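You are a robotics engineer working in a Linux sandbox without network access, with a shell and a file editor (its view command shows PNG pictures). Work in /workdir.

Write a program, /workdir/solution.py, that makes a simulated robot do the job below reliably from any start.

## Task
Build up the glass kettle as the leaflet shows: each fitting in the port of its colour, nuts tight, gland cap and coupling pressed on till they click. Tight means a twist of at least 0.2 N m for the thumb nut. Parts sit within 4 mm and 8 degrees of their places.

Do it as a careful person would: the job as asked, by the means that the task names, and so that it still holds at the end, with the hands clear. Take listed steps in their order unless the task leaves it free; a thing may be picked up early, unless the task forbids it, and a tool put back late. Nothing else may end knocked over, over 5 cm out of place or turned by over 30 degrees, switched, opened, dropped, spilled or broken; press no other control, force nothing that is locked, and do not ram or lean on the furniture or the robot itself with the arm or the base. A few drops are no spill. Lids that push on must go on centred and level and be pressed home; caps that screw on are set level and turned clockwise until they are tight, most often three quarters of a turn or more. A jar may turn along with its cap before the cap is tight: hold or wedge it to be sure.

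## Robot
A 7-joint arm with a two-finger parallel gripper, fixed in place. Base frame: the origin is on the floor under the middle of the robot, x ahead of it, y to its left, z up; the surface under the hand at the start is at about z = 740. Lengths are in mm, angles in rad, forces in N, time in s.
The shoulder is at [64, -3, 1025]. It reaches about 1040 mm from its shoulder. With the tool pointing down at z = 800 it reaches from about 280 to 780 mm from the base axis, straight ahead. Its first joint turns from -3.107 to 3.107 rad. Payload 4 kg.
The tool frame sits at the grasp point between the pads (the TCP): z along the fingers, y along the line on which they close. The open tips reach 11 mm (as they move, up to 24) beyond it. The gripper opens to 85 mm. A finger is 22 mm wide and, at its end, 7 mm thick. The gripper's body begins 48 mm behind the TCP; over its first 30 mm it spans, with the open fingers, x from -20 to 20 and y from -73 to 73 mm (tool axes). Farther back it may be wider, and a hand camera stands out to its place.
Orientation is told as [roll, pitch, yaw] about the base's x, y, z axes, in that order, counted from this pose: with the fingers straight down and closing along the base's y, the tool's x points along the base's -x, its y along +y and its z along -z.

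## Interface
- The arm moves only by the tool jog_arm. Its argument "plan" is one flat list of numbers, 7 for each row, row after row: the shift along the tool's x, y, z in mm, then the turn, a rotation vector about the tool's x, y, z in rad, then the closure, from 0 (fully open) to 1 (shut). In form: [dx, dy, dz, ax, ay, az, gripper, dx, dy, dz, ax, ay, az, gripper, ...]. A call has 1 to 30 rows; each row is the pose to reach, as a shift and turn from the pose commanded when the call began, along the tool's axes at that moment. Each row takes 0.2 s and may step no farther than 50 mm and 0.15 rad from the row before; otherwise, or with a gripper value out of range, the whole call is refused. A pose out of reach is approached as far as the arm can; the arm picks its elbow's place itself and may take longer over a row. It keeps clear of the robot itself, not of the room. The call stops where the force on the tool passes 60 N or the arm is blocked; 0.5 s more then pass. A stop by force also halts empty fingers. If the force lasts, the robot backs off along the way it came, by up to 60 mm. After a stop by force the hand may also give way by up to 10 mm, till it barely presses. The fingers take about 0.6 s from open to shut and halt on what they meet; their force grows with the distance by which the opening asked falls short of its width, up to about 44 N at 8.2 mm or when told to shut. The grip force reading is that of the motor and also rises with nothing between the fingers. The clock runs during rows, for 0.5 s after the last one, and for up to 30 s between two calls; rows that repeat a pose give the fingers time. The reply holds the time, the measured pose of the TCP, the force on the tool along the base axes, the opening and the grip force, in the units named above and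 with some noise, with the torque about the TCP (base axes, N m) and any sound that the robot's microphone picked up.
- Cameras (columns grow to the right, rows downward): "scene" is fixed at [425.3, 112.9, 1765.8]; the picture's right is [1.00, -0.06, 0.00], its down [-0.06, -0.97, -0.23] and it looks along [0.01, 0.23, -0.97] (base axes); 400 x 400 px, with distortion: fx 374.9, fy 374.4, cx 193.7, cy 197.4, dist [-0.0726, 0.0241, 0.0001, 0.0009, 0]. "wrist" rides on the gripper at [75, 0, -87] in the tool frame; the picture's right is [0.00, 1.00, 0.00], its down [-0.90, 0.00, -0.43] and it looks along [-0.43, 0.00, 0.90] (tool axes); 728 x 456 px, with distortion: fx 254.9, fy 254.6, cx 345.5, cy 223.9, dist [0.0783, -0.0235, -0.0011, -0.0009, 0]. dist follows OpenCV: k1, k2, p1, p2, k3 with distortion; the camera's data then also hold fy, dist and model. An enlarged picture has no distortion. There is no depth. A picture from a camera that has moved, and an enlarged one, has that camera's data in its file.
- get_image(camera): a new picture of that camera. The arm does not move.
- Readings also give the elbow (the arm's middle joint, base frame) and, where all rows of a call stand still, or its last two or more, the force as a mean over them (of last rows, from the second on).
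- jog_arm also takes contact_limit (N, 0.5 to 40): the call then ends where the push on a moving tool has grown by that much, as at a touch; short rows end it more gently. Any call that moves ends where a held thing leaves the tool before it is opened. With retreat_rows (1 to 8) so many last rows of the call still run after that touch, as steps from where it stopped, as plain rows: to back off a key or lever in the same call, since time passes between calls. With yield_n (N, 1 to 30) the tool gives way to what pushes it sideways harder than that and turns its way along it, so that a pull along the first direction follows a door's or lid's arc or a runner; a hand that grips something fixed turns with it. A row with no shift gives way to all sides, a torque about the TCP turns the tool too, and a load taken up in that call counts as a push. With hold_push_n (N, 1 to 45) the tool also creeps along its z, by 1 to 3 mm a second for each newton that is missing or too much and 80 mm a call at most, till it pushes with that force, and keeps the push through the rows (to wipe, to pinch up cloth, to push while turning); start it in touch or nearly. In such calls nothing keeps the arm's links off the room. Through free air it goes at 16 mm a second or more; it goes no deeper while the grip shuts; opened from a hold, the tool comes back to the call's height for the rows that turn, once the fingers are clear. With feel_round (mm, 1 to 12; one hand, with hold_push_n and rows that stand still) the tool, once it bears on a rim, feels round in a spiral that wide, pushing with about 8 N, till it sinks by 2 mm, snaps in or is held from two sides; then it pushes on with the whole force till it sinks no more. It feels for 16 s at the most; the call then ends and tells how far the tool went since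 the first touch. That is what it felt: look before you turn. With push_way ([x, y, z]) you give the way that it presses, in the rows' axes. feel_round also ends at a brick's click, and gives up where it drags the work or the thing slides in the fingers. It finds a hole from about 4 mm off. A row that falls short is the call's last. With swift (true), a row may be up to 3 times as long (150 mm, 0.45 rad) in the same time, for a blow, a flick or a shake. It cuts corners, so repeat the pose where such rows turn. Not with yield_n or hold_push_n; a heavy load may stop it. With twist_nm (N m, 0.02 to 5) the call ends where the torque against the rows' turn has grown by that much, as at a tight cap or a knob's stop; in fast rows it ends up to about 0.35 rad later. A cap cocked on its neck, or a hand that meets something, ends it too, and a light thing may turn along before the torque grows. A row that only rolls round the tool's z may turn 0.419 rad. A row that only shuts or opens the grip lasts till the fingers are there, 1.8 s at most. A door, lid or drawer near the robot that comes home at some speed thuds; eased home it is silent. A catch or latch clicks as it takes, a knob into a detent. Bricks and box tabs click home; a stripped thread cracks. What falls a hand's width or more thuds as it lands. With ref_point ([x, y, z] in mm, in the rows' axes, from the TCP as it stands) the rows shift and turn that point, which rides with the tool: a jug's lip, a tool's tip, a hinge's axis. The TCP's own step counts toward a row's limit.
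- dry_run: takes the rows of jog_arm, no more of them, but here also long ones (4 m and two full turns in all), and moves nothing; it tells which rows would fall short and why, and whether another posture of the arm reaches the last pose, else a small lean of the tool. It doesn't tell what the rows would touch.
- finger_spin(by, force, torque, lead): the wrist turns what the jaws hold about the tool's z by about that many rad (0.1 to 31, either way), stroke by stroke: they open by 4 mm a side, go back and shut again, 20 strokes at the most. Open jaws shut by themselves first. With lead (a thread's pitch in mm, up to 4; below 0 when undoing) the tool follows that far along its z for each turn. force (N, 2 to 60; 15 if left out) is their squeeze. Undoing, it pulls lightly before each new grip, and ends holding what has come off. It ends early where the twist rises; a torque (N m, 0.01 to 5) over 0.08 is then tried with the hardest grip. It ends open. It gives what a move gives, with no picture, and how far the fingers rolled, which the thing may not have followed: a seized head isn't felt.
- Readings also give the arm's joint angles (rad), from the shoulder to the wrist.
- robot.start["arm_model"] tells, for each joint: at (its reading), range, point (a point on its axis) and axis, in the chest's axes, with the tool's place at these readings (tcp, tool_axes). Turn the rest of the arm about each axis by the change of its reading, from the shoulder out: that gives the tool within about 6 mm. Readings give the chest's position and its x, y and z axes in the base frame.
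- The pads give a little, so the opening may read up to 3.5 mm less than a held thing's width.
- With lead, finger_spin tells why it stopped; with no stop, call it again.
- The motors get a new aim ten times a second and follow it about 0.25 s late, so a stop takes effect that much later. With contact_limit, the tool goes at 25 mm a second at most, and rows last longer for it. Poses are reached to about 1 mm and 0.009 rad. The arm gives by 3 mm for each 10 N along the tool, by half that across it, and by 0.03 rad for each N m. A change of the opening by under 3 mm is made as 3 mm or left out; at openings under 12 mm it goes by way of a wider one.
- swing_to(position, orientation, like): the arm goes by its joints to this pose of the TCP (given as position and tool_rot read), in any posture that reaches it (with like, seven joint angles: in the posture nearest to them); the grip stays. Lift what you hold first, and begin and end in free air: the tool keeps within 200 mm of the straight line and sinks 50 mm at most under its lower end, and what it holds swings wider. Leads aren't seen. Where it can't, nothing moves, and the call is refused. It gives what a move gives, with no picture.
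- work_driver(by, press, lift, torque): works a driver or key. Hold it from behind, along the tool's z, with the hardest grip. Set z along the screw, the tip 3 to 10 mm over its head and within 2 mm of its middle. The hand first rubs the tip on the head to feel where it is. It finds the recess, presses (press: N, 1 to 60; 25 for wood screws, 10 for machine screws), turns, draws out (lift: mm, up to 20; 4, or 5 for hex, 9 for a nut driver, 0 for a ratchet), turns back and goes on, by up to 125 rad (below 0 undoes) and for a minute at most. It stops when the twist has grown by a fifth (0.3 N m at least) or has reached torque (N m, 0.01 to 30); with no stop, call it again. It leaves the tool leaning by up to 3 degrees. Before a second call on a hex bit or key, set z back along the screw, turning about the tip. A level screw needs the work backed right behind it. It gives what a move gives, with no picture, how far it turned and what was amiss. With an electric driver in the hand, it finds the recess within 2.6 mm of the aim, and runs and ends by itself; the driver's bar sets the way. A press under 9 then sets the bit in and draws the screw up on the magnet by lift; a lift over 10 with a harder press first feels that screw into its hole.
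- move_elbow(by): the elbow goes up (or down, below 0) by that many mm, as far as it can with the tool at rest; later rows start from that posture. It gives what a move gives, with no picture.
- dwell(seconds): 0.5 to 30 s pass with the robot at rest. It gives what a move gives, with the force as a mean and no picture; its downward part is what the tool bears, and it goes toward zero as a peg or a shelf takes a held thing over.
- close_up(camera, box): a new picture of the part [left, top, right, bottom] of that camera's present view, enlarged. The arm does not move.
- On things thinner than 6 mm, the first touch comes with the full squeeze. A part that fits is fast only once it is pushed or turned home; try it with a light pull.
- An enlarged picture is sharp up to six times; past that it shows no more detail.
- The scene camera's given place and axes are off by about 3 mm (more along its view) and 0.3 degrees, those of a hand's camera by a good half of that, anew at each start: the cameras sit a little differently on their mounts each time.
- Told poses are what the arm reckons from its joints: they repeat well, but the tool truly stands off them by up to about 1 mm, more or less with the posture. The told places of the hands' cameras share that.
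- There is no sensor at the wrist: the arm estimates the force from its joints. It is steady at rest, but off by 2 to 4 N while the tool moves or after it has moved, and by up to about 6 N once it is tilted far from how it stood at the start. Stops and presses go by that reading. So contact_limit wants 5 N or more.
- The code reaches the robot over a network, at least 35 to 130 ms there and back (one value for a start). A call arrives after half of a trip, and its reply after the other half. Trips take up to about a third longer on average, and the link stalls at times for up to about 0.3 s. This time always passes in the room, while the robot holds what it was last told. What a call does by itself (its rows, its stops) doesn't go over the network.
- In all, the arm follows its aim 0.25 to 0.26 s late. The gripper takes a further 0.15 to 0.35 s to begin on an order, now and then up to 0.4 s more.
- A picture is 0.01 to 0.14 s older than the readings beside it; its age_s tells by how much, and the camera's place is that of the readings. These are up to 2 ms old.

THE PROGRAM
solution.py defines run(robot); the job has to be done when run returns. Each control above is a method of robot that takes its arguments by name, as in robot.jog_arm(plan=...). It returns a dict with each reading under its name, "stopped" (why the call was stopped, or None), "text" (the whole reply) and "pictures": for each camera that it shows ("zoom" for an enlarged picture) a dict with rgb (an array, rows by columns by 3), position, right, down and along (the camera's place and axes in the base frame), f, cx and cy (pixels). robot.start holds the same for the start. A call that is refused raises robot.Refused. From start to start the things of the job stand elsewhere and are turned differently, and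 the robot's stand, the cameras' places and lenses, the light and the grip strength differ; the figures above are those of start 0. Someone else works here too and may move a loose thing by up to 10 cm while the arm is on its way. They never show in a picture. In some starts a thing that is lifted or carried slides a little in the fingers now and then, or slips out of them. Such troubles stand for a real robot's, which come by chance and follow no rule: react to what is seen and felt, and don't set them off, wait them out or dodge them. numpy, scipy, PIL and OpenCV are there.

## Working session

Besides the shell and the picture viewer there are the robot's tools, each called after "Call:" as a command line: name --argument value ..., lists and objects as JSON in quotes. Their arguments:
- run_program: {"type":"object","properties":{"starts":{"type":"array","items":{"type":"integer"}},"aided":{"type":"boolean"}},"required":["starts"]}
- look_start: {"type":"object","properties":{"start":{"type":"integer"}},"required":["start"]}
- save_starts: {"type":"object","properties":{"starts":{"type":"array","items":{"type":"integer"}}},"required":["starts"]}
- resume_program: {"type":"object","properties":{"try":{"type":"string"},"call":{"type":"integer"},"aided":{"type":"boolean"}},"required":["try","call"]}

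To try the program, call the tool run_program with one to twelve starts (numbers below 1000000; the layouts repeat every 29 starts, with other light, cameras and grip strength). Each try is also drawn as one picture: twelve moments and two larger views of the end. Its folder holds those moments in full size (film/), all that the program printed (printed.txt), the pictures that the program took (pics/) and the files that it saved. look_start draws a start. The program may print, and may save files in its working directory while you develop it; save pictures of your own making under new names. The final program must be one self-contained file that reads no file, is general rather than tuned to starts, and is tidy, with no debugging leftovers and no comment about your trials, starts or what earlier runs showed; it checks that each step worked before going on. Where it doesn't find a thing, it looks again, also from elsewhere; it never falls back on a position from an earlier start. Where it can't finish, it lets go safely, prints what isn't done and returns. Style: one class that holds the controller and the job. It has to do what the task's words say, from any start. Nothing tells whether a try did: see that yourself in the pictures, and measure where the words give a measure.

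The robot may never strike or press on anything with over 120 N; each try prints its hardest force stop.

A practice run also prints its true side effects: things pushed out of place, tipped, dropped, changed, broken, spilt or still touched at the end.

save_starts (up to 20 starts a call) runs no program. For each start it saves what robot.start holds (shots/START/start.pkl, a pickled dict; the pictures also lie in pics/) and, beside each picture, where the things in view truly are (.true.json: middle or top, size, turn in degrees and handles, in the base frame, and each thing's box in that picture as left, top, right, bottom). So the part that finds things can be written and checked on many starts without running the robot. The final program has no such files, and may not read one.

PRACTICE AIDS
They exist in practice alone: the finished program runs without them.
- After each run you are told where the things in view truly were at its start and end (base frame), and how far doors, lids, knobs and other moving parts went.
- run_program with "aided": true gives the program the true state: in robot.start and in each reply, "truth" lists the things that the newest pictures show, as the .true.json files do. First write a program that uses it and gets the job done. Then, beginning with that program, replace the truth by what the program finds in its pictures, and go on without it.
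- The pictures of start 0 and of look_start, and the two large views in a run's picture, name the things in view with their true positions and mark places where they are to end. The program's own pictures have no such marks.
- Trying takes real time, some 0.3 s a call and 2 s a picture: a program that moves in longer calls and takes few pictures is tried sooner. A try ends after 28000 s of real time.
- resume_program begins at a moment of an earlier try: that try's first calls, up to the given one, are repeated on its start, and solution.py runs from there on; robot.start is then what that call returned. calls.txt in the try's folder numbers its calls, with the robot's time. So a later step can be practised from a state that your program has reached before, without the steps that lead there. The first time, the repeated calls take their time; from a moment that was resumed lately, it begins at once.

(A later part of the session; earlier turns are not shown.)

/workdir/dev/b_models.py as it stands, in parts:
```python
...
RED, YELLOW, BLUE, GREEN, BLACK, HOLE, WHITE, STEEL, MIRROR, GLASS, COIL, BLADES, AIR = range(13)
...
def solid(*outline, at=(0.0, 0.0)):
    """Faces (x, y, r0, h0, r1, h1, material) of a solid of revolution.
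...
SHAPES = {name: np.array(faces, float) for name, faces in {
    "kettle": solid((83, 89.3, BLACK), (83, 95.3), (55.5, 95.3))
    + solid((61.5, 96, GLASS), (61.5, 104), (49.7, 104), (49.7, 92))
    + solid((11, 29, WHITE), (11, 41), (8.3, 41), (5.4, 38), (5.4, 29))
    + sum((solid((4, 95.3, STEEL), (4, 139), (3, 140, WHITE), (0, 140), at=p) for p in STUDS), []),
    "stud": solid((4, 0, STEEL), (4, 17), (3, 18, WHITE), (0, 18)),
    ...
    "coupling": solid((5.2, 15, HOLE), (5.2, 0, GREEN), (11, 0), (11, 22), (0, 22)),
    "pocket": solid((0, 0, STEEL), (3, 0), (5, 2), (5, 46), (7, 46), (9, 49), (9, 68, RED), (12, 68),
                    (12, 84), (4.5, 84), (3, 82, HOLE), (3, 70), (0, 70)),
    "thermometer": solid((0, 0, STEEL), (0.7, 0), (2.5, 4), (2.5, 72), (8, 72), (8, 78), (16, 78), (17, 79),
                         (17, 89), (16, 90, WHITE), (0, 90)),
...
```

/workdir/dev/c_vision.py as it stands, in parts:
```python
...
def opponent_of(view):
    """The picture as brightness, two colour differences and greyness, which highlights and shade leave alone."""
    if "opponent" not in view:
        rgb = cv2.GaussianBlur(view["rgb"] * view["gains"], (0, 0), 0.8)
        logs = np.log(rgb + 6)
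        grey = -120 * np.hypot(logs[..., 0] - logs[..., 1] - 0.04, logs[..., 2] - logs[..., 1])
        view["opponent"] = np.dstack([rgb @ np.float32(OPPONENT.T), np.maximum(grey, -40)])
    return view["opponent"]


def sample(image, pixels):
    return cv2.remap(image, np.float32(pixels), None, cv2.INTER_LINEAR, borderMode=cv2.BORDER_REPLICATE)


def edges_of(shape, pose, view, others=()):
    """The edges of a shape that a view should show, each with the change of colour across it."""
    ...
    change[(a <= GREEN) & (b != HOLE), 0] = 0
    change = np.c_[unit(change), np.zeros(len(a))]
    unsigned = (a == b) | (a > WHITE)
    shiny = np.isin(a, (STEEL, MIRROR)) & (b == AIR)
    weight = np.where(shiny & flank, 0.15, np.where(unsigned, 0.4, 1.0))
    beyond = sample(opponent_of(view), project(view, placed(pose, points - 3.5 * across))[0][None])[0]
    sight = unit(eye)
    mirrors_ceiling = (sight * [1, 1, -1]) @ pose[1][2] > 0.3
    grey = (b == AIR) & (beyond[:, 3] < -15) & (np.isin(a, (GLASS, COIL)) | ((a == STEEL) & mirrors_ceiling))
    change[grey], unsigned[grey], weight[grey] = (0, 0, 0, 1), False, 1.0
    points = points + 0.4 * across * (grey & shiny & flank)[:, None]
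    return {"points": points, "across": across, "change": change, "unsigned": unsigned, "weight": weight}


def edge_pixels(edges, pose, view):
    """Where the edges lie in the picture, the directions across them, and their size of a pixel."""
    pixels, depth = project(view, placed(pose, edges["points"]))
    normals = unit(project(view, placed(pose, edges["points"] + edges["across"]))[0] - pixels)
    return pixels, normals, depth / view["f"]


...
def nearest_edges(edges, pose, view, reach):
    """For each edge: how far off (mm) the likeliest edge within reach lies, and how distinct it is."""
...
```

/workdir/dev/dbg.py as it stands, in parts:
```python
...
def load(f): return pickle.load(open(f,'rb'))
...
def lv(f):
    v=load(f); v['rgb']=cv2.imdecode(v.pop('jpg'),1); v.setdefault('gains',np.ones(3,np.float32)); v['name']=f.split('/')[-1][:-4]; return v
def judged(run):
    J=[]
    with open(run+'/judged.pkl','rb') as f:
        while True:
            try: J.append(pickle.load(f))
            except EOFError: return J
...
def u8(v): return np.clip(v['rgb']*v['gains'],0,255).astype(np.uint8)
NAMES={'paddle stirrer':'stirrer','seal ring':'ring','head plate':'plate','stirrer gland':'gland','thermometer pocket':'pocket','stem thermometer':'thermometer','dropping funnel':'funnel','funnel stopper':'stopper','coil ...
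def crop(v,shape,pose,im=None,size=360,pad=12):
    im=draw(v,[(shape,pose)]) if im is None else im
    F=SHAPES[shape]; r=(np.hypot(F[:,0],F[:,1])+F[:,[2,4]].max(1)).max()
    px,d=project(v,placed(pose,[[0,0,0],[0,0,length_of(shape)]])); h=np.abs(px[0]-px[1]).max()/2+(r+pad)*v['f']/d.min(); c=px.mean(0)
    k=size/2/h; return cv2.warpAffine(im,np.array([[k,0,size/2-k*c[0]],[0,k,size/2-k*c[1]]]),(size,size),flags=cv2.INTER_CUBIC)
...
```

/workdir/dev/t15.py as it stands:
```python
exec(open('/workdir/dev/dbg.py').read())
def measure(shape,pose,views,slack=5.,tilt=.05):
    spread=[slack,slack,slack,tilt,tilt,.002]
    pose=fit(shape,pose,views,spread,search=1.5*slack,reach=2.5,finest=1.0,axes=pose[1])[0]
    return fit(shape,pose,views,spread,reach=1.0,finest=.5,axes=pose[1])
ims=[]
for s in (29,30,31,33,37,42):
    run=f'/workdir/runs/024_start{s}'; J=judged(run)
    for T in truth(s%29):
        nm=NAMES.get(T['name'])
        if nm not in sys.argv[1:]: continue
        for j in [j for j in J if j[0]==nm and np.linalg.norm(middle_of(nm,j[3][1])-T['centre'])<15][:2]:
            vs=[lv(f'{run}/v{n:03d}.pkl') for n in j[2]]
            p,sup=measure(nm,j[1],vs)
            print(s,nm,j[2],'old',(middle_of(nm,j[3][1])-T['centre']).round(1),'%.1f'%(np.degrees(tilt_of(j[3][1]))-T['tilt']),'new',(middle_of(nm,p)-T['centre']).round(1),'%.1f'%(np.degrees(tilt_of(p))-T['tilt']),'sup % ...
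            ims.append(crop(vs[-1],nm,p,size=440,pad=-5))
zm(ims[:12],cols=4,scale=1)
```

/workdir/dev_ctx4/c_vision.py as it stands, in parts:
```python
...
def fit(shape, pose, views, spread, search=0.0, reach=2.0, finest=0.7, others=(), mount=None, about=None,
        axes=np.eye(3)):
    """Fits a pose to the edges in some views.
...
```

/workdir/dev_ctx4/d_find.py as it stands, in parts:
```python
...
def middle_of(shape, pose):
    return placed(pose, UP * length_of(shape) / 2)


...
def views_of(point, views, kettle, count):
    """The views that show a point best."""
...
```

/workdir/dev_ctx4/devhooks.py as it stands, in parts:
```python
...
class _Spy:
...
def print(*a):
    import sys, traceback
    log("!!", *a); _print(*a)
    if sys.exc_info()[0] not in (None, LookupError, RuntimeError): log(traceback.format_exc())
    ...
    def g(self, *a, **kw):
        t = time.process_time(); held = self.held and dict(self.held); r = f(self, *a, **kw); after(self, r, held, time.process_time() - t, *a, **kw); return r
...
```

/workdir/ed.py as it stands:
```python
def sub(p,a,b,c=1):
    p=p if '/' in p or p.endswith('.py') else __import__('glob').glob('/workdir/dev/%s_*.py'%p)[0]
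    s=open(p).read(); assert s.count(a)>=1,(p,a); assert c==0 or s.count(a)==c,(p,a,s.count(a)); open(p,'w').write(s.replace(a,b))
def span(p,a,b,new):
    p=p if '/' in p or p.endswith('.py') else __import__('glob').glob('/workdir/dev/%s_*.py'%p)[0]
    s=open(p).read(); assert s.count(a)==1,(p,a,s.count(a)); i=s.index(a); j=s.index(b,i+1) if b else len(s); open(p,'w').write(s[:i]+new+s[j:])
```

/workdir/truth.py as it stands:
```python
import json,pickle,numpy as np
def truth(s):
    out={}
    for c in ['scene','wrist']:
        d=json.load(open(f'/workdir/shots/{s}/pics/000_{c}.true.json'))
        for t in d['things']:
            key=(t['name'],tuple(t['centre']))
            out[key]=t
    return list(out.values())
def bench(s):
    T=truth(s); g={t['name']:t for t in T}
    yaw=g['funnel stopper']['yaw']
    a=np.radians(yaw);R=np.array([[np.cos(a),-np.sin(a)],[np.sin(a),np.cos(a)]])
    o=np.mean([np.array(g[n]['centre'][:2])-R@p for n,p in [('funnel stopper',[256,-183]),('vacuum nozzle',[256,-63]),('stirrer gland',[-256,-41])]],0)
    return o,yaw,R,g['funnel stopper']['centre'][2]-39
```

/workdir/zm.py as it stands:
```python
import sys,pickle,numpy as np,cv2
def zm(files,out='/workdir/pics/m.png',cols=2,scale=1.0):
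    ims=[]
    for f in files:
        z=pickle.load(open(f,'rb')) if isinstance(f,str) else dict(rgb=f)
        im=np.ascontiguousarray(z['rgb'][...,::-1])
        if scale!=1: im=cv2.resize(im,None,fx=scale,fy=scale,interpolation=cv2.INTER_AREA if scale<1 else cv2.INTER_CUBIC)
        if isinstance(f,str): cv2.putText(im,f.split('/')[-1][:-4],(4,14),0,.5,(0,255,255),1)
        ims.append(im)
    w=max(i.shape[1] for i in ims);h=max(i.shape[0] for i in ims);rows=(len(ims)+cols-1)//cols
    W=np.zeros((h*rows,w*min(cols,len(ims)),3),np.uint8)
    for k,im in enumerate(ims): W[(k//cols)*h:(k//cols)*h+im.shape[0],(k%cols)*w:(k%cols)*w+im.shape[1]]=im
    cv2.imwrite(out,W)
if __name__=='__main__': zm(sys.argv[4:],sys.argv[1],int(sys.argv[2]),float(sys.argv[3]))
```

View /workdir/pics/m.png

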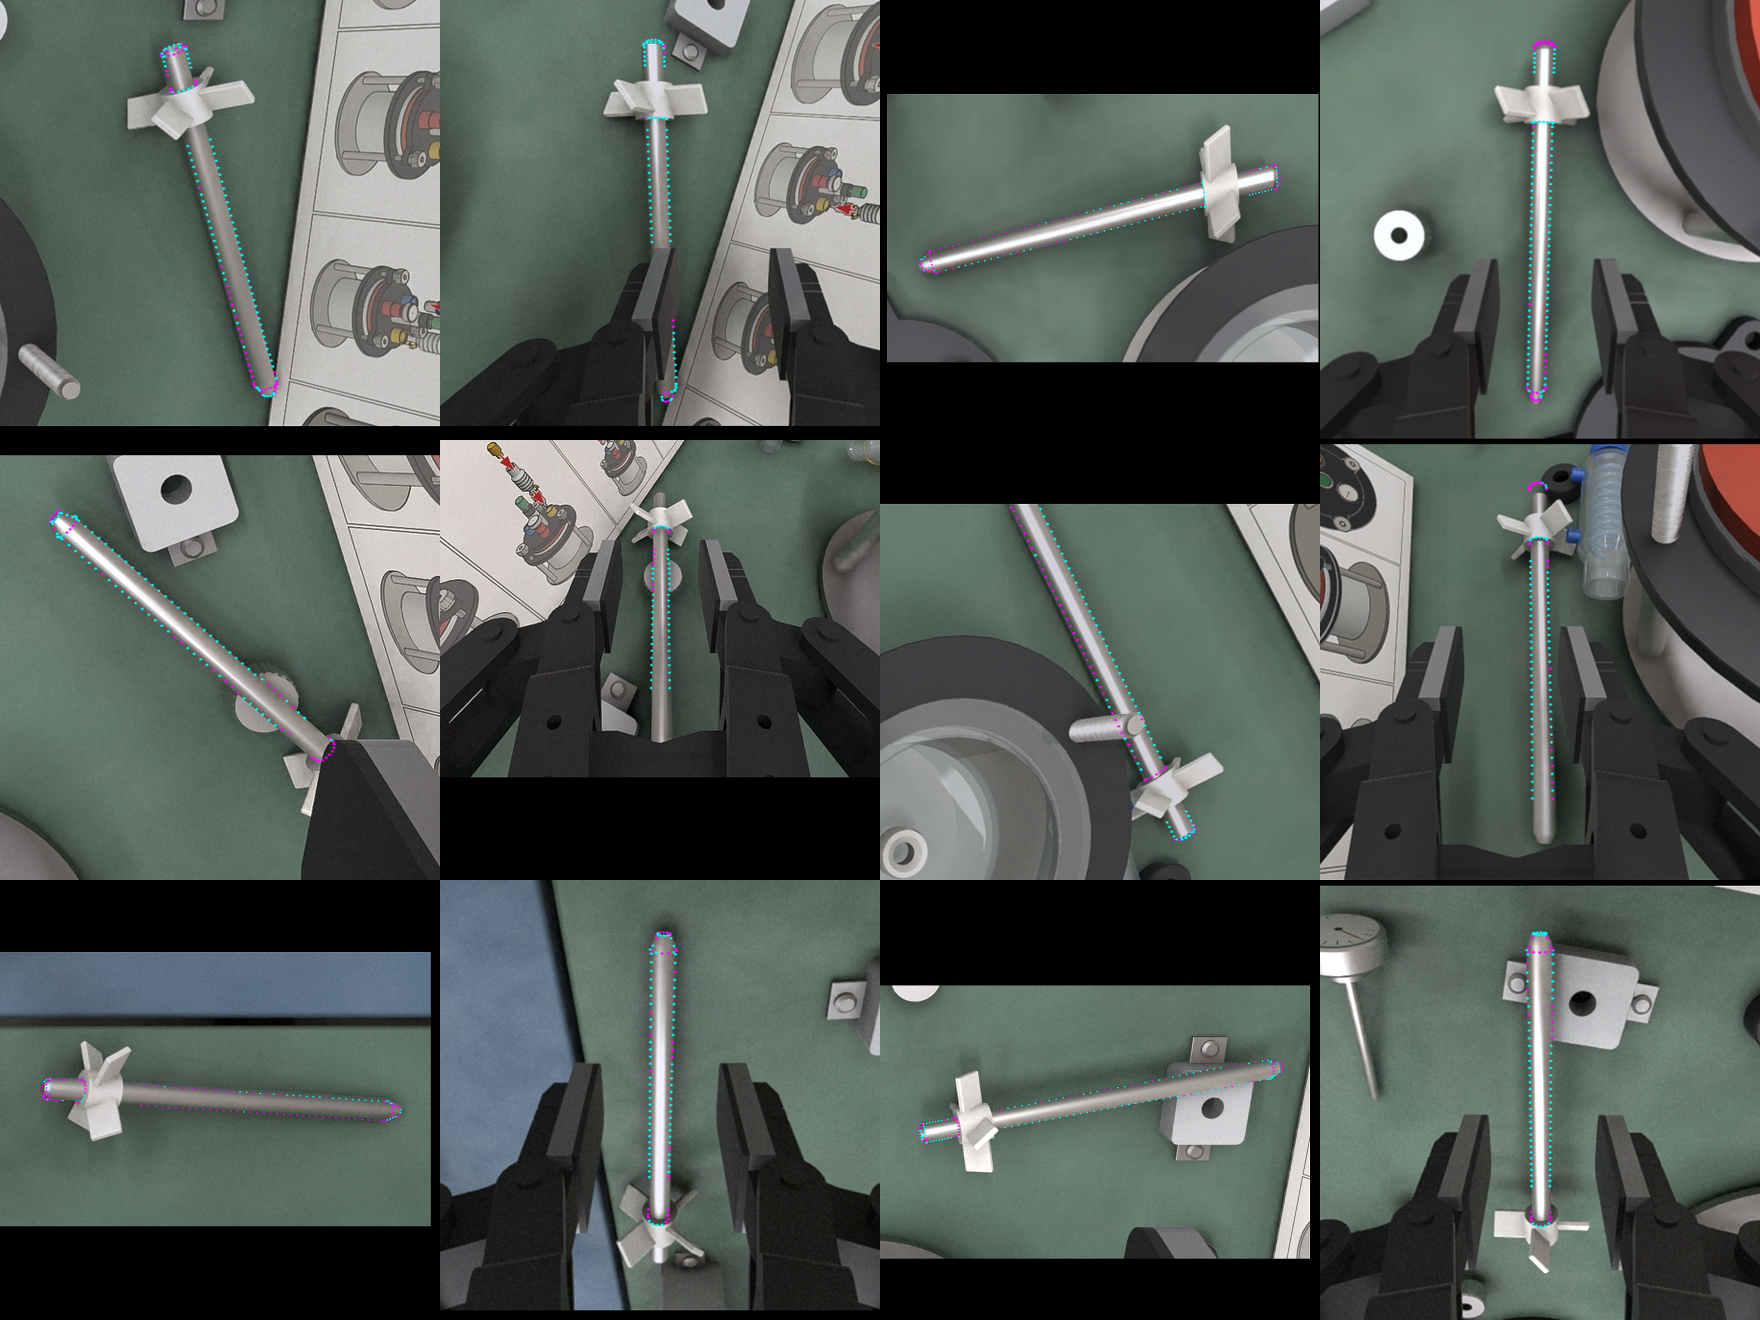

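```bash
cd /workdir && cat > dev/t16.py <<'E'
exec(open('/workdir/dev/dbg.py').read())
# mean profile across grey edges
for nm in sys.argv[1:]:
  print(nm)
  for s in (29,30,31,33,37,42):
    run=f'/workdir/runs/024_start{s}'; J=judged(run)
    for T in truth(s%29):
        if NAMES.get(T['name'])!=nm: continue
        for j in [j for j in J if j[0]==nm and np.linalg.norm(middle_of(nm,j[3][1])-T['centre'])<15][:1]:
            vs=[lv(f'{run}/v{n:03d}.pkl') for n in j[2]]
            p=fit(nm,j[3][1],vs,[3,3,3,.03,.03,.002],search=3,reach=2,finest=.7,axes=j[3][1][1])[0]
            for v in vs[:2]:
                e=edges_of(nm,p,v); g=e['change'][:,3]>0
                if g.sum()<5: print(s,'none'); continue
                px,n,sc=edge_pixels(e,p,v); st=np.arange(-3,3.1,.5)
                prof=sample(opponent_of(v),px[g,None]+(st[None,:,None]/sc[g,None,None])*n[g,None])
                off,m,_=nearest_edges(e,p,v,.5)
                print(s,'mm/px %.2f'%np.median(sc),g.sum(),len(g),np.median(prof[...,3],0).round(0).astype(int),'b',np.median(prof[...,0],0)[::2].round(0).astype(int),'merit %.2f/%.2f'%(m[g].mean(),m[~g].mean()))
E
python3 dev/t16.py stirrer condenser funnel thermometer
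```

```text
stirrer
29 mm/px 0.29 113 150 [-27 -27 -26 -26 -26 -24 -18 -11  -9  -7  -6  -4  -4] b [ 73  72  70  82 106 128 150] merit 0.48/0.39
29 mm/px 0.29 114 163 [-26 -26 -26 -26 -25 -24 -19 -13  -9  -7  -6  -5  -4] b [ 68  67  67  73 101 121 131] merit 0.47/0.49
30 mm/px 0.40 122 157 [-25 -24 -23 -21 -21 -19 -18 -17 -15 -12  -9  -7  -6] b [ 87  85  85  87 100 124 150] merit 0.12/0.31
30 mm/px 0.30 128 156 [-26 -26 -26 -26 -25 -23 -19 -13  -8  -5  -3  -3  -5] b [ 93  93  91  99 116 152 225] merit 0.28/0.22
31 mm/px 0.28 107 158 [-24 -24 -24 -24 -24 -23 -21 -15  -9  -6  -4  -3  -2] b [ 87  88  86  91 106 132 170] merit 0.22/0.28
31 mm/px 0.28 116 152 [-27 -26 -26 -26 -26 -24 -19 -12  -8  -5  -3  -3  -2] b [ 69  69  71  78  95 120 152] merit 0.39/0.42
33 mm/px 0.28 127 161 [-26 -26 -25 -25 -24 -23 -17 -12  -9  -7  -5  -4  -5] b [ 75  73  71  70  93 116 132] merit 0.42/0.46
33 mm/px 0.30 127 151 [-25 -25 -25 -25 -24 -24 -19 -12 -10  -8  -6  -6  -5] b [ 81  78  74  71 107 132 144] merit 0.41/0.41
37 mm/px 0.38 125 144 [-26 -26 -25 -25 -25 -23 -19 -13  -9  -7  -5  -4  -4] b [100  97  92  91 103 122 136] merit 0.40/0.30
37 mm/px 0.29 135 149 [-26 -26 -26 -25 -25 -23 -18 -12  -8  -6  -5  -3  -3] b [ 85  82  79  87 106 128 146] merit 0.38/0.50
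42 mm/px 0.48 99 138 [-26 -26 -25 -25 -24 -21 -16 -11  -8  -6  -5  -4  -4] b [ 98  95  93 102 119 143 163] merit 0.43/0.60
42 mm/px 0.42 101 144 [-27 -27 -27 -26 -25 -23 -20 -13 -10  -7  -6  -5  -4] b [ 93  90  90 101 122 147 157] merit 0.40/0.25
condenser
29 mm/px 0.29 88 137 [-26 -26 -26 -26 -25 -25 -25 -24 -23 -22 -21 -21 -21] b [93 93 92 91 87 79 78] merit 0.15/0.77
29 mm/px 0.24 156 159 [-26 -26 -26 -26 -26 -24 -21 -19 -20 -20 -19 -17 -16] b [86 87 86 83 96 99 98] merit 0.25/0.50
30 mm/px 0.24 160 160 [-26 -26 -26 -26 -26 -26 -24 -21 -21 -23 -20 -20 -18] b [112 113 113 112 114 121 122] merit 0.11/nan
30 mm/px 0.24 132 183 [-25 -25 -26 -26 -26 -27 -28 -28 -27 -28 -26 -24 -24] b [116 116 114 116 116 119 120] merit 0.05/0.17
31 mm/px 0.24 178 214 [-26 -26 -26 -26 -26 -26 -26 -28 -28 -27 -25 -24 -24] b [108 108 109 103  98  98  95] merit 0.07/0.87
31 mm/px 0.22 144 171 [-27 -27 -27 -26 -26 -25 -21 -16 -16 -16 -16 -16 -15] b [102 102 101 104 114 117 121] merit 0.26/0.88
33 mm/px 0.29 156 328 [-25 -24 -24 -24 -25 -25 -24 -22 -21 -17 -14 -14 -14] b [ 82  81  81  92  98 106 113] merit 0.12/0.73
33 mm/px 0.27 170 313 [-25 -25 -24 -24 -25 -25 -24 -23 -20 -16 -14 -14 -15] b [73 73 75 82 88 94 99] merit 0.13/0.76
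37 mm/px 0.22 156 162 [-28 -28 -27 -27 -26 -27 -27 -25 -25 -25 -22 -20 -20] b [101 101 102 103 104 111 116] merit 0.07/0.20
37 mm/px 0.24 160 160 [-29 -29 -29 -29 -29 -28 -24 -21 -24 -27 -25 -19 -17] b [ 82  81  81  84  91  95 100] merit 0.26/nan
42 mm/px 0.27 166 232 [-29 -29 -29 -29 -29 -29 -28 -28 -28 -25 -23 -21 -20] b [108 115 112 111 115 114 123] merit 0.13/0.89
42 mm/px 0.24 137 158 [-40 -40 -40 -40 -40 -40 -36 -31 -31 -31 -30 -22 -18] b [123 122 123 121 124 125 130] merit 0.16/0.73
funnel
29 mm/px 0.28 211 661 [-25 -25 -25 -26 -25 -25 -24 -22 -19 -17 -16 -15 -15] b [ 85  83  84  92 100 101 107] merit 0.19/0.86
29 mm/px 0.27 274 668 [-27 -27 -26 -26 -26 -26 -27 -26 -23 -20 -19 -18 -17] b [88 87 86 89 92 95 98] merit 0.11/0.93
30 mm/px 0.36 229 643 [-23 -23 -23 -23 -23 -23 -22 -21 -19 -16 -14 -13 -13] b [ 95  93  93 112 124 124 128] merit 0.15/0.90
30 mm/px 0.36 249 658 [-26 -26 -26 -25 -25 -25 -23 -20 -19 -17 -16 -15 -14] b [ 95  95  97 115 122 125 127] merit 0.20/0.93
31 mm/px 0.34 268 672 [-26 -26 -25 -25 -26 -25 -25 -23 -21 -18 -16 -16 -15] b [ 90  90  89  94 100 104 111] merit 0.11/0.93
31 mm/px 0.37 164 527 [-28 -28 -28 -28 -27 -27 -25 -23 -20 -17 -15 -14 -13] b [ 82  82  81  90  93 102 110] merit 0.21/0.93
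33 mm/px 0.27 287 719 [-27 -27 -27 -27 -26 -26 -25 -23 -21 -19 -17 -15 -14] b [ 92  91  91  97 102 110 114] merit 0.14/0.92
33 mm/px 0.25 261 676 [-27 -27 -27 -27 -27 -27 -27 -26 -25 -22 -20 -19 -17] b [ 97  96  95  99 100 103 111] merit 0.07/0.93
37 mm/px 0.27 200 651 [-26 -26 -25 -26 -26 -25 -24 -23 -21 -19 -17 -16 -15] b [ 84  82  84  92 104 109 117] merit 0.12/0.88
37 mm/px 0.32 230 628 [-27 -27 -27 -27 -28 -28 -27 -26 -22 -20 -18 -17 -17] b [ 88  86  89  98 102 105 112] merit 0.17/0.74
42 mm/px 0.28 222 672 [-25 -26 -25 -26 -25 -25 -25 -23 -20 -19 -18 -17 -16] b [ 98  98  98 100 105 110 116] merit 0.11/0.70
42 mm/px 0.31 246 679 [-26 -26 -26 -26 -26 -25 -25 -24 -22 -19 -18 -17 -17] b [ 98  97  96  99 104 109 117] merit 0.09/0.84
thermometer
29 mm/px 0.29 198 331 [-26 -26 -26 -26 -26 -24 -18 -13 -10 -10 -10  -9  -9] b [ 91  87  84  86  93 109  98] merit 0.34/0.51
29 mm/px 0.27 201 332 [-26 -26 -26 -25 -26 -25 -21 -14  -9  -7  -6  -6  -7] b [ 94  92  90  82 100 121 111] merit 0.32/0.57
30 none
30 none
31 none
31 none
33 mm/px 0.27 199 331 [-25 -25 -24 -24 -24 -22 -19 -14  -8  -6  -7  -6  -6] b [ 79  75  72  78  93 111 105] merit 0.29/0.57
33 mm/px 0.28 164 305 [-26 -26 -26 -26 -25 -24 -19 -13  -8  -6  -5  -5  -7] b [ 85  83  80  81 103 121 112] merit 0.31/0.68
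42 mm/px 0.29 238 337 [-25 -25 -25 -25 -25 -23 -18 -13  -9  -8  -8  -7  -5] b [ 88  80  79  93 112 122 134] merit 0.31/0.53
42 mm/px 0.26 172 304 [-26 -25 -25 -26 -25 -24 -22 -16  -9  -5  -5  -5  -5] b [ 81  79  78  81 100 138 116] merit 0.21/0.61/workdir/dev/t16.py:18: RuntimeWarning: Mean of empty slice.
  print(s,'mm/px %.2f'%np.median(sc),g.sum(),len(g),np.median(prof[...,3],0).round(0).astype(int),'b',np.median(prof[...,0],0)[::2].round(0).astype(int),'merit %.2f/%.2f'%(m[g].mean(),m[~g].mean()))
numpy/_core/_methods.py:144: RuntimeWarning: invalid value encountered in scalar divide
  ret = ret.dtype.type(ret / rcount)
```

```bash
cd /workdir && python3 - <<'E'
from ed import *
sub('c',"grey = -120 * np.hypot(","grey = -330 * np.hypot(")
sub('c',"np.maximum(grey, -40)","np.maximum(grey, -100)")
sub('c',"""    grey = (b == AIR) & (beyond[:, 3] < -15) & (np.isin(a, (GLASS, COIL)) | ((a == STEEL) & mirrors_ceiling))
""","""    grey = (a == STEEL) & (b == AIR) & (beyond[:, 3] < -40) & mirrors_ceiling
""")
sub('c',"(grey & shiny & flank)","(grey & flank)")
E
python3 dev/t15.py stirrer condenser funnel thermometer pocket | cut -c1-150
```

```text
29 stirrer [85, 93, 135] old [ 1.3 -1.4  1.1] 2.0 new [ 1.7 -0.8  0.7] 1.0 sup 0.68 merit 1.19 -> 1.39
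29 stirrer [227, 229] old [-1.3 -1.3  3.2] 2.4 new [0.1 0.3 0.3] -0.1 sup 0.72 merit 1.11 -> 1.27
29 pocket [92, 117, 134] old [0.3 0.8 0.5] -0.4 new [0.3 0.8 0.5] -0.5 sup 0.52 merit 1.60 -> 1.41
29 pocket [820, 827, 829] old [ 0.4  0.4 -0.7] -0.3 new [ 0.1  0.6 -0.7] -0.4 sup 0.52 merit 1.60 -> 1.44
29 thermometer [136, 147, 170] old [-0.3  0.8  1.7] 1.4 new [-0.4  0.6  0.5] 1.4 sup 0.51 merit 1.25 -> 1.26
29 thermometer [830, 834, 862] old [-0.4 -0.7 -0.1] 1.1 new [-0.6 -0.5  1.8] 1.9 sup 0.50 merit 1.32 -> 1.26
29 funnel [75, 84, 154] old [-1.2 -0.5  0.4] 0.4 new [-1.2 -0.5  0.4] 0.4 sup 0.79 merit 1.55 -> 1.55
29 funnel [816, 818, 846] old [-1.2 -0.7 -0.3] 0.8 new [-1.2 -0.7 -0.3] 0.8 sup 0.83 merit 1.52 -> 1.53
29 condenser [76, 155, 163] old [-0.6 -2.8  0.9] 0.0 new [-0.7 -3.2  0.2] 0.5 sup 0.55 merit 0.96 -> 0.92
29 condenser [847, 853] old [-0.7 -3.8 -1. ] 0.0 new [-0.5 -3.6 -1.6] 0.2 sup 0.71 merit 1.07 -> 1.07
30 stirrer [81, 104, 124] old [-1.1 -1.1  5.3] 3.1 new [ 1.  -0.  -0.4] -0.5 sup 0.44 merit 0.94 -> 1.26
30 stirrer [221, 223] old [ 1.8 -3.8  1.8] 1.3 new [-0.2  0.5 -0.5] 1.0 sup 0.70 merit 1.10 -> 1.39
30 pocket [103, 123, 172] old [ 1.3 -0.4  0.7] -0.0 new [ 0.7 -0.5  0.3] -0.3 sup 0.41 merit 1.63 -> 1.48
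30 pocket [861, 863] old [0.1 0.4 0.2] 0.2 new [-0.3  0.5 -1. ] -0.6 sup 0.64 merit 1.60 -> 1.44
30 thermometer [942, 949, 966] old [3.1 4.5 0.1] 6.1 new [3.2 4.4 0.1] 6.1 sup 0.61 merit 1.08 -> 1.08
30 funnel [139, 152, 163] old [ 0.7 -0.2  0.2] 0.3 new [ 0.7 -0.2  0.2] 0.3 sup 0.83 merit 1.61 -> 1.61
30 condenser [70, 76, 140] old [ 2.3 -2.1  6.7] 0.0 new [ 2.3 -2.1  6.4] 0.2 sup 0.24 merit 0.57 -> 0.58
30 condenser [337, 340, 342] old [ 1.1 -3.4 13.8] 0.0 new [ 1.1 -3.4 14.3] 0.2 sup 0.24 merit 0.57 -> 0.60
31 stirrer [91, 103, 115] old [-0.3 -0.4  5.1] 3.8 new [0.3 0.6 1. ] 0.2 sup 0.56 merit 0.99 -> 1.14
31 stirrer [252, 254] old [-10.8   5.6  -2.8] 6.2 new [ 0.9 -1.1  4.5] -0.6 sup 0.65 merit 0.70 -> 0.91
31 pocket [162, 174, 195] old [-0.   0.1  0.9] 0.3 new [-0.1 -0.1  0.8] -0.0 sup 0.60 merit 1.59 -> 1.44
31 thermometer [121, 143, 209] old [-0.2  0.1 -0.8] -0.6 new [ 0.2  0.2 -1.8] -0.6 sup 0.48 merit 1.34 -> 1.33
31 funnel [89, 173, 183] old [-0.2  0.  -0.1] -0.2 new [-0.2  0.  -0.1] -0.2 sup 0.84 merit 1.69 -> 1.68
31 condenser [78, 90, 102] old [ 3.  -1.1  0.2] 0.0 new [ 3.  -1.1  0.2] 0.0 sup 0.66 merit 1.10 -> 1.11
33 stirrer [86, 97, 140] old [-0.5 -1.1  5.5] 4.8 new [-0.  -0.4  1.3] 0.9 sup 0.64 merit 1.18 -> 1.32
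33 stirrer [243, 245] old [-2.6  2.   6.5] 5.5 new [ 0.8  0.3 -0.2] 8.2 sup 0.68 merit 1.04 -> 1.21
33 pocket [95, 118, 139] old [ 0.7 -0.1  0.3] -0.6 new [ 0.6 -0.1  1.3] 1.4 sup 0.50 merit 1.54 -> 1.41
33 thermometer [99, 107, 124] old [ 0.3 -0.8  2.3] 2.7 new [ 0.5 -0.6  1.4] 2.8 sup 0.54 merit 1.29 -> 1.35
33 funnel [72, 83, 159] old [-0.3 -1.2 -0.6] 0.5 new [-0.3 -1.2 -0.6] 0.5 sup 0.84 merit 1.70 -> 1.70
33 condenser [74, 85, 96] old [-3.3 -3.4 -0.8] 0.1 new [-2.9 -3.2 -0.8] 0.1 sup 0.48 merit 1.06 -> 0.99
37 stirrer [111, 118, 139] old [0.1 1.9 2.5] 0.6 new [0.8 0.2 0.4] 0.6 sup 0.55 merit 1.16 -> 1.41
37 stirrer [254, 256] old [ 1.8 -4.9  2.3] 0.8 new [0.2 0.6 1.9] 2.2 sup 0.66 merit 0.85 -> 1.21
37 pocket [117, 138, 206] old [-0.1 -0.7  0.3] 0.0 new [-1.8 -0.4  0.1] 2.7 sup 0.43 merit 1.29 -> 1.25
37 funnel [82, 95, 172] old [-0.2  0.1  1. ] 1.3 new [-0.2  0.1  0.9] 1.3 sup 0.70 merit 1.55 -> 1.56
37 condenser [96, 110, 158] old [-1.5 -1.2  0.9] 0.0 new [-1.5 -1.1  1.1] 0.1 sup 0.43 merit 0.92 -> 0.92
42 stirrer [105, 121, 140] old [-0.4  0.4  5.1] 2.5 new [0.  0.5 2.8] 0.0 sup 0.50 merit 1.13 -> 1.39
42 stirrer [245, 247] old [-0.2 -1.5 -0.6] 4.6 new [-1.4  1.   3.2] 1.8 sup 0.73 merit 0.81 -> 1.15
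42 pocket [139, 156, 206] old [-0.3  2.1  0.8] 0.4 new [0.1 2.3 1.1] 1.0 sup 0.49 merit 1.50 -> 1.41
42 thermometer [109, 125, 143] old [1.3 0.5 0.1] 1.4 new [0.6 1.3 0.1] 1.5 sup 0.46 merit 1.20 -> 1.32
42 funnel [77, 91, 174] old [0.  0.6 0.4] 1.7 new [0.  0.6 0.4] 1.7 sup 0.57 merit 1.64 -> 1.63
42 condenser [165, 175, 188] old [-2.   2.5  0.3] 0.0 new [-2.   2.5  0.3] 0.2 sup 0.64 merit 1.23 -> 1.26
```

```bash
cd /workdir && python3 dev/t15.py pocket thermometer >/dev/null
```

```text
(no output)
```

View /workdir/pics/m.png

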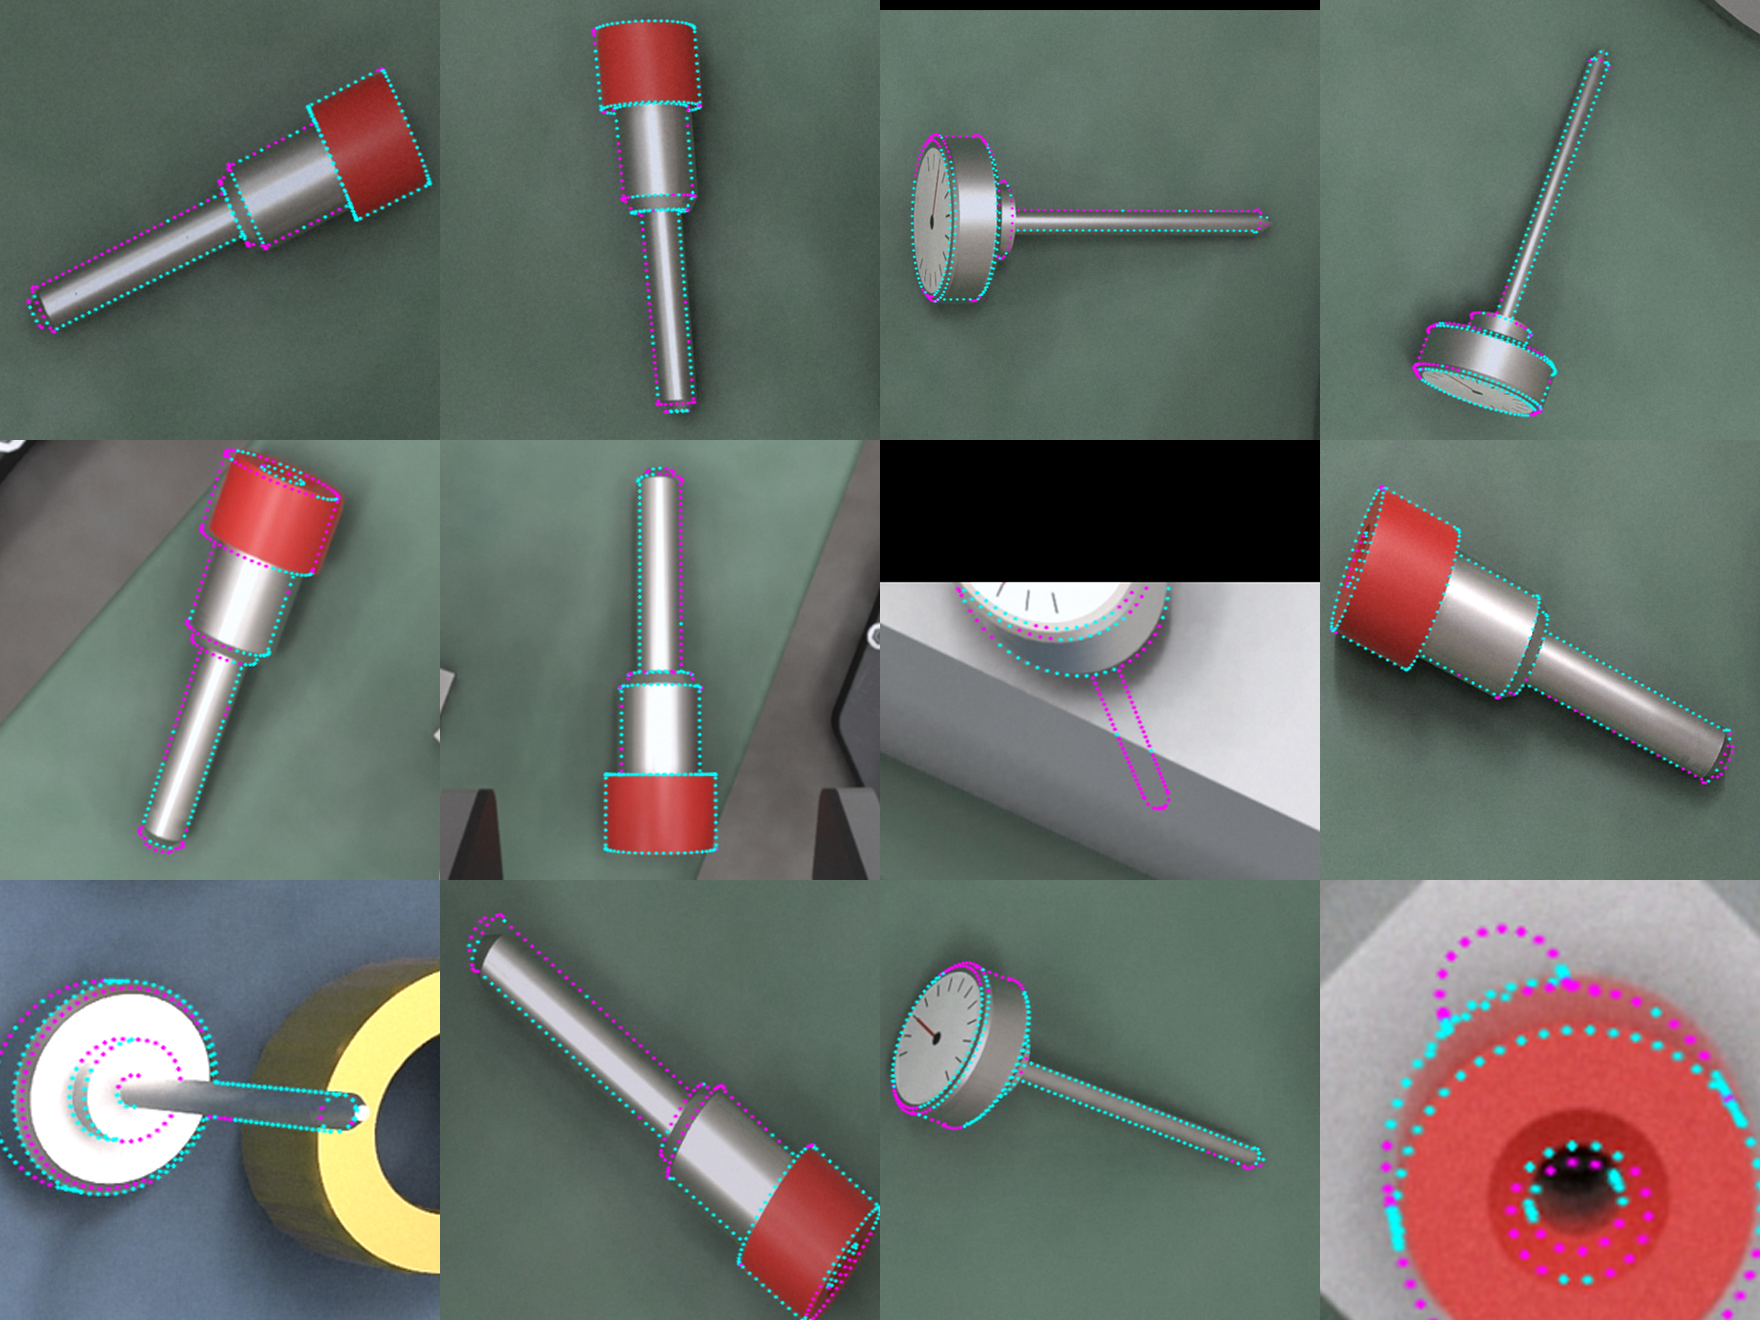

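```bash
cd /workdir && cat > dev/t17.py <<'E'
exec(open('/workdir/dev/dbg.py').read())
import collections
for nm in sys.argv[1:]:
  acc=collections.defaultdict(list); rim=collections.defaultdict(list)
  for s in (29,30,31,33,37,42):
    run=f'/workdir/runs/024_start{s}'; J=judged(run)
    for T in truth(s%29):
        if NAMES.get(T['name'])!=nm or not 70<T['tilt']<110: continue
        for j in [j for j in J if j[0]==nm and np.linalg.norm(middle_of(nm,j[3][1])-T['centre'])<15][:2]:
            vs=[lv(f'{run}/v{n:03d}.pkl') for n in j[2]]
            p0=fit(nm,j[3][1],vs,[3,3,3,.03,.03,.002],search=3,reach=2,finest=1.2,axes=j[3][1][1])[0]
            for v in vs:
                p=fit(nm,p0,[v],[1,1,1,.01,.01,.002],reach=1.5,finest=1.2)[0]
                e=edges_of(nm,p,v)
                if e is None: continue
                off,m,sc=nearest_edges(e,p,v,1.5); P=e['points']; r=np.hypot(P[:,0],P[:,1]); rad=P*[1,1,0]/r[:,None]
                out=(e['across']*rad).sum(1)
                for F in SHAPES[nm]:
                    if abs(F[5]-F[3])>5 and F[2]==F[4]:
                        k=(P[:,2]>min(F[3],F[5])+1)&(P[:,2]<max(F[3],F[5])-1)&(abs(r-F[2])<.6)&(abs(out)>.9)&(m>.3)
                        if k.sum()>6:
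                            side=np.sign(rad[k]@rad[k][0]); rr=r[k]+off[k]*np.sign(out[k])
                            if (side<0).sum()>2 and (side>0).sum()>2: acc[tuple(F[2:6])].append((np.median(rr[side>0])+np.median(rr[side<0]))/2)
                for key in set(map(tuple,np.c_[r,P[:,2]].round(1))):
                    k=(abs(r-key[0])<.06)&(abs(P[:,2]-key[1])<.06)&(abs(e['across'][:,2])>.8)&(m>.3)
                    if k.sum()>2: rim[key].append(np.median(off[k]/e['across'][k,2]))
  print(nm)
  for k,v in acc.items(): print('  flank',np.array(k),len(v),'r %.2f +- %.2f'%(np.median(v),np.std(v)))
  for k,v in sorted(rim.items(),key=lambda x:x[0][1]): print('  rim',np.array(k),len(v),'dh %.2f +- %.2f'%(np.median(v),np.std(v)))
E
python3 dev/t17.py pocket thermometer stirrer funnel condenser
```

```text
pocket
  flank [ 5.  2.  5. 46.] 20 r 4.06 +- 0.24
  flank [ 9. 49.  9. 68.] 20 r 8.29 +- 0.37
  flank [12. 68. 12. 84.] 19 r 11.96 +- 0.04
  rim [3. 0.] 18 dh 0.36 +- 0.51
  rim [5. 2.] 20 dh 0.85 +- 0.42
  rim [ 7. 46.] 20 dh -0.08 +- 0.11
  rim [ 5. 46.] 13 dh -0.08 +- 0.26
  rim [ 9. 49.] 20 dh -0.09 +- 0.09
  rim [12. 68.] 20 dh -0.05 +- 0.11
  rim [ 9. 68.] 13 dh 0.07 +- 0.31
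  rim [ 3. 82.] 1 dh -0.46 +- 0.00
  rim [ 4.5 84. ] 9 dh -0.08 +- 0.21
  rim [12. 84.] 20 dh -0.01 +- 0.10
thermometer
  flank [ 2.5  4.   2.5 72. ] 12 r 2.14 +- 0.16
  flank [17. 79. 17. 89.] 8 r 16.28 +- 0.17
  rim [2.5 4. ] 10 dh -0.31 +- 0.43
  rim [ 8. 72.] 12 dh -0.30 +- 0.41
  rim [ 2.5 72. ] 7 dh 0.09 +- 0.55
  rim [ 8. 78.] 6 dh 0.08 +- 0.07
  rim [16. 78.] 12 dh 0.08 +- 0.49
  rim [17. 79.] 12 dh 0.50 +- 0.48
  rim [17. 89.] 12 dh 0.12 +- 0.17
  rim [16. 90.] 12 dh -0.06 +- 0.13
stirrer
  flank [ 5.   1.5  5.  18. ] 21 r 4.60 +- 0.17
  flank [  5.  36.   5. 174.] 30 r 4.57 +- 0.23
  rim [3.5 0. ] 19 dh -0.16 +- 0.54
  rim [5.  1.5] 19 dh 0.02 +- 0.66
  rim [ 5. 18.] 7 dh 0.65 +- 0.35
  rim [25. 35.] 1 dh -0.44 +- 0.00
  rim [ 5. 36.] 10 dh -0.06 +- 0.47
  rim [ 9. 36.] 1 dh -0.23 +- 0.00
  rim [  5. 174.] 6 dh 0.32 +- 0.60
  rim [  2.5 180. ] 18 dh -0.06 +- 0.28
funnel
  flank [ 9. 15.  9. 34.] 20 r 9.18 +- 0.27
  flank [12. 34. 12. 43.] 17 r 11.91 +- 0.10
  flank [ 6. 43.  6. 60.] 21 r 6.07 +- 0.12
  flank [ 17.  72.  17. 103.] 21 r 17.19 +- 0.14
  flank [ 12. 111.  12. 129.] 11 r 11.60 +- 0.27
  rim [2.5 0. ] 19 dh -0.04 +- 0.18
  rim [ 7. 12.] 16 dh -0.01 +- 0.34
  rim [ 9. 15.] 1 dh 0.53 +- 0.00
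  rim [12. 34.] 21 dh -0.10 +- 0.06
  rim [ 9. 34.] 10 dh 0.09 +- 0.21
  rim [12. 43.] 21 dh -0.04 +- 0.08
  rim [ 6. 43.] 14 dh -0.11 +- 0.13
  rim [17. 72.] 7 dh -0.39 +- 0.68
  rim [17.3 77.6] 21 dh 0.05 +- 0.05
  rim [17.3 78.8] 21 dh -0.02 +- 0.07
  rim [17.3 85.6] 21 dh 0.06 +- 0.06
  rim [17.3 86.8] 21 dh -0.02 +- 0.06
  rim [17.3 93.6] 21 dh 0.05 +- 0.07
  rim [17.3 94.8] 21 dh -0.02 +- 0.06
  rim [ 17.3 101.6] 21 dh 0.04 +- 0.07
  rim [ 17.3 102.8] 21 dh -0.01 +- 0.05
  rim [ 17. 103.] 20 dh -0.19 +- 0.13
  rim [  8.3 129. ] 4 dh 0.02 +- 0.09
  rim [ 12. 129.] 21 dh -0.19 +- 0.16
condenser
  flank [ 9.  3.  9. 22.] 3 r 8.62 +- 0.29
  flank [12. 22. 12. 31.] 3 r 11.93 +- 0.01
  flank [ 16.  38.  16. 102.] 3 r 15.89 +- 0.10
  flank [ 12. 107.  12. 126.] 3 r 11.83 +- 0.11
  rim [7. 0.] 3 dh 0.20 +- 0.39
  rim [6. 0.] 2 dh -0.06 +- 0.07
  rim [12. 22.] 3 dh 0.03 +- 0.10
  rim [ 9. 22.] 1 dh 0.80 +- 0.00
  rim [12. 31.] 3 dh 0.10 +- 0.09
  rim [ 8. 31.] 1 dh -0.24 +- 0.00
  rim [ 16. 102.] 1 dh -0.65 +- 0.00
  rim [ 12. 126.] 3 dh -0.00 +- 0.06
```

```bash
cd /workdir && python3 - <<'E'
from ed import *
sub('b',"""solid((0, 0, STEEL), (3, 0), (5, 2), (5, 46), (7, 46), (9, 49), (9, 68, RED), (12, 68),
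                    (12, 84), (4.5, 84), (3, 82, HOLE), (3, 70), (0, 70)),""","""solid((0, 0, STEEL), (2.5, 0), (4.5, 2.7), (4.5, 46), (7, 46), (9, 49), (9, 68, RED), (12, 68),
                    (12, 84), (5.7, 84), (2.9, 81, HOLE), (2.9, 70), (0, 70)),""")
sub('b',"(8, 78), (16, 78), (17, 79),","(8, 78), (15.5, 78), (17, 79.5),")
sub('c',"points = points + 0.4 * across * (grey & flank)[:, None]","points = points + across * (grey * flank * (0.3 + 0.035 * np.hypot(*points[:, :2].T) % 0.6))[:, None]")
E
grep -n "grey \* flank" dev/c_vision.py; cat dev/x7.py; ls runs/025_start58 | head -40 | tr '\n' ' '; cat dev/t8.py
```

```text
265:    points = points + across * (grey * flank * (0.3 + 0.035 * np.hypot(*points[:, :2].T) % 0.6))[:, None]
def run(robot):
    import resource
    k = begin(robot)
    def stop(views, grid):
        pickle.dump((k.fitted["kettle"], k.mount, [v["n"] for v in views], k.base), open("tour.pkl", "wb")); raise StopIteration
    k.identify = stop
    try:
        k.find_kettle(); k.survey()
    except StopIteration:
        pass
    except Exception:
        import traceback; log(traceback.format_exc()); raise
    log("END clock", k.robot.clock, "cpu", time.process_time(), "mem", resource.getrusage(resource.RUSAGE_SELF).ru_maxrss // 1000)
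calls.txt film film.png log.txt printed.txt solution.py tour.pkl v004.pkl v006.pkl v008.pkl v013.pkl v015.pkl v020.pkl v022.pkl v030.pkl v031.pkl v036.pkl v037.pkl v044.pkl v045.pkl v050.pkl v051.pkl v058.pkl v059.pkl v064.pkl v065.pkl v070.pkl v071.pkl v078.pkl v079.pkl v086.pkl v087.pkl v092.pkl v093.pkl v098.pkl v099.pkl v104.pkl v105.pkl exec(open('/workdir/dev/dbg.py').read())
import re
def judged(run):
    out=[]
    with open(f'/workdir/runs/{run}/judged.pkl','rb') as f:
        while True:
            try: out.append(pickle.load(f))
            except EOFError: return out
def err(n,pose,T):
    c=middle_of(n,pose)+(pose[1]@[0,11,0] if n=='plate' else 0)
    return min([(np.linalg.norm(c-t['centre']),abs(np.degrees(np.arccos(pose[1][2,2]))-t['tilt'])) for t in T if NAMES.get(t['name'])==n] or [(999,0)])
if __name__=='__main__':
  for d in sorted(glob.glob(f'/workdir/runs/{sys.argv[1]}*'),key=lambda d:int(d.split('start')[1])):
    run=d.split('/')[-1]; s=int(run.split('start')[1])%29; T=truth(s); J=judged(run); out=[]
    st=sorted(glob.glob(d+'/state_*survey.pkl'))
    if not st: print(run,'no survey'); continue
    n0,S=load(st[0]); J=[j for j in J if max(j[2])<=n0]
    for n in MARKS:
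        js=sorted([(j[3][0],err(n,j[3][1],T)) for j in J if j[0]==n],reverse=True)
        good=[j for j in js if j[1][0]<6 and j[1][1]<8]; bad=[j for j in js if j not in good]
        ch=[err(n,p,T) for k,p in S['loose'].items() if shape_of(k)==n]
        ok=len(ch)==(3 if n=='nut' else 1) and all(e[0]<6 and e[1]<8 for e in ch)
        out.append('%s%s %s|%s'%('' if ok else '!!',n[:4],','.join('%.2f'%j[0] for j in good[:3 if n=='nut' else 1]),'%.2f%s'%(bad[0][0],'~' if bad[0][1][0]<25 else '') if bad else ''))
    print(run,' '.join(out).replace('0.','.'),re.findall('CANDS.*|END.*',open(d+'/log.txt').read())[:2])
```

```bash
cd /workdir && python3 - <<'E'
from ed import *
sub('c',"points = points + across * (grey * flank * (0.3 + 0.035 * np.hypot(*points[:, :2].T) % 0.6))[:, None]","points = points + 0.45 * across * (grey & flank)[:, None]")
E
cat >> dev/dbg.py <<'E'
def tour(s):
    run=glob.glob(f'/workdir/runs/*_start{s}/tour.pkl')[-1][:-9]; K,mount,ns,base=load(run+'/tour.pkl')
    close=[lv(f'{run}/v{n:03d}.pkl') for n in ns]; wide=[lv(f'{run}/v{n+1:03d}.pkl') for n in ns]
    for v,n in zip(close,ns): v['n']=n
    return K,close,wide,base
E
cat > dev/t18.py <<'E'
exec(open('/workdir/dev/dbg.py').read())
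ims=[]
for s in (58,59,60,61,63,65):
    K,close,wide,base=tour(s); T=[t for t in truth(s%29) if t['name']=='coil condenser'][0]
    c=np.array(T['centre']); print(s,T['tilt'],T['size'],T['yaw'],c)
    for v in views_of(c,close,K,4):
        p=(np.r_[c[:2],c[2]-63],np.eye(3)); ims.append(crop(v,'condenser',p,u8(v),size=290,pad=0))
    ims+=[np.zeros((290,290,3),np.uint8)]*(-len(ims)%4)
zm(ims,cols=6,scale=1)
E
python3 dev/t18.py
```

```text
58 0 [32.0, 39.0, 126.0] -172.0 [595. 101. 803.]
59 0 [32.0, 39.0, 126.0] 53.0 [ 683. -330.  803.]
60 0 [32.0, 39.0, 126.0] -106.0 [ 647. -184.  803.]
61 0 [32.0, 39.0, 126.0] 53.0 [764.  17. 803.]
63 0 [32.0, 39.0, 126.0] 139.0 [345.  90. 803.]
65 0 [32.0, 39.0, 126.0] -111.0 [495. -34. 803.]
```

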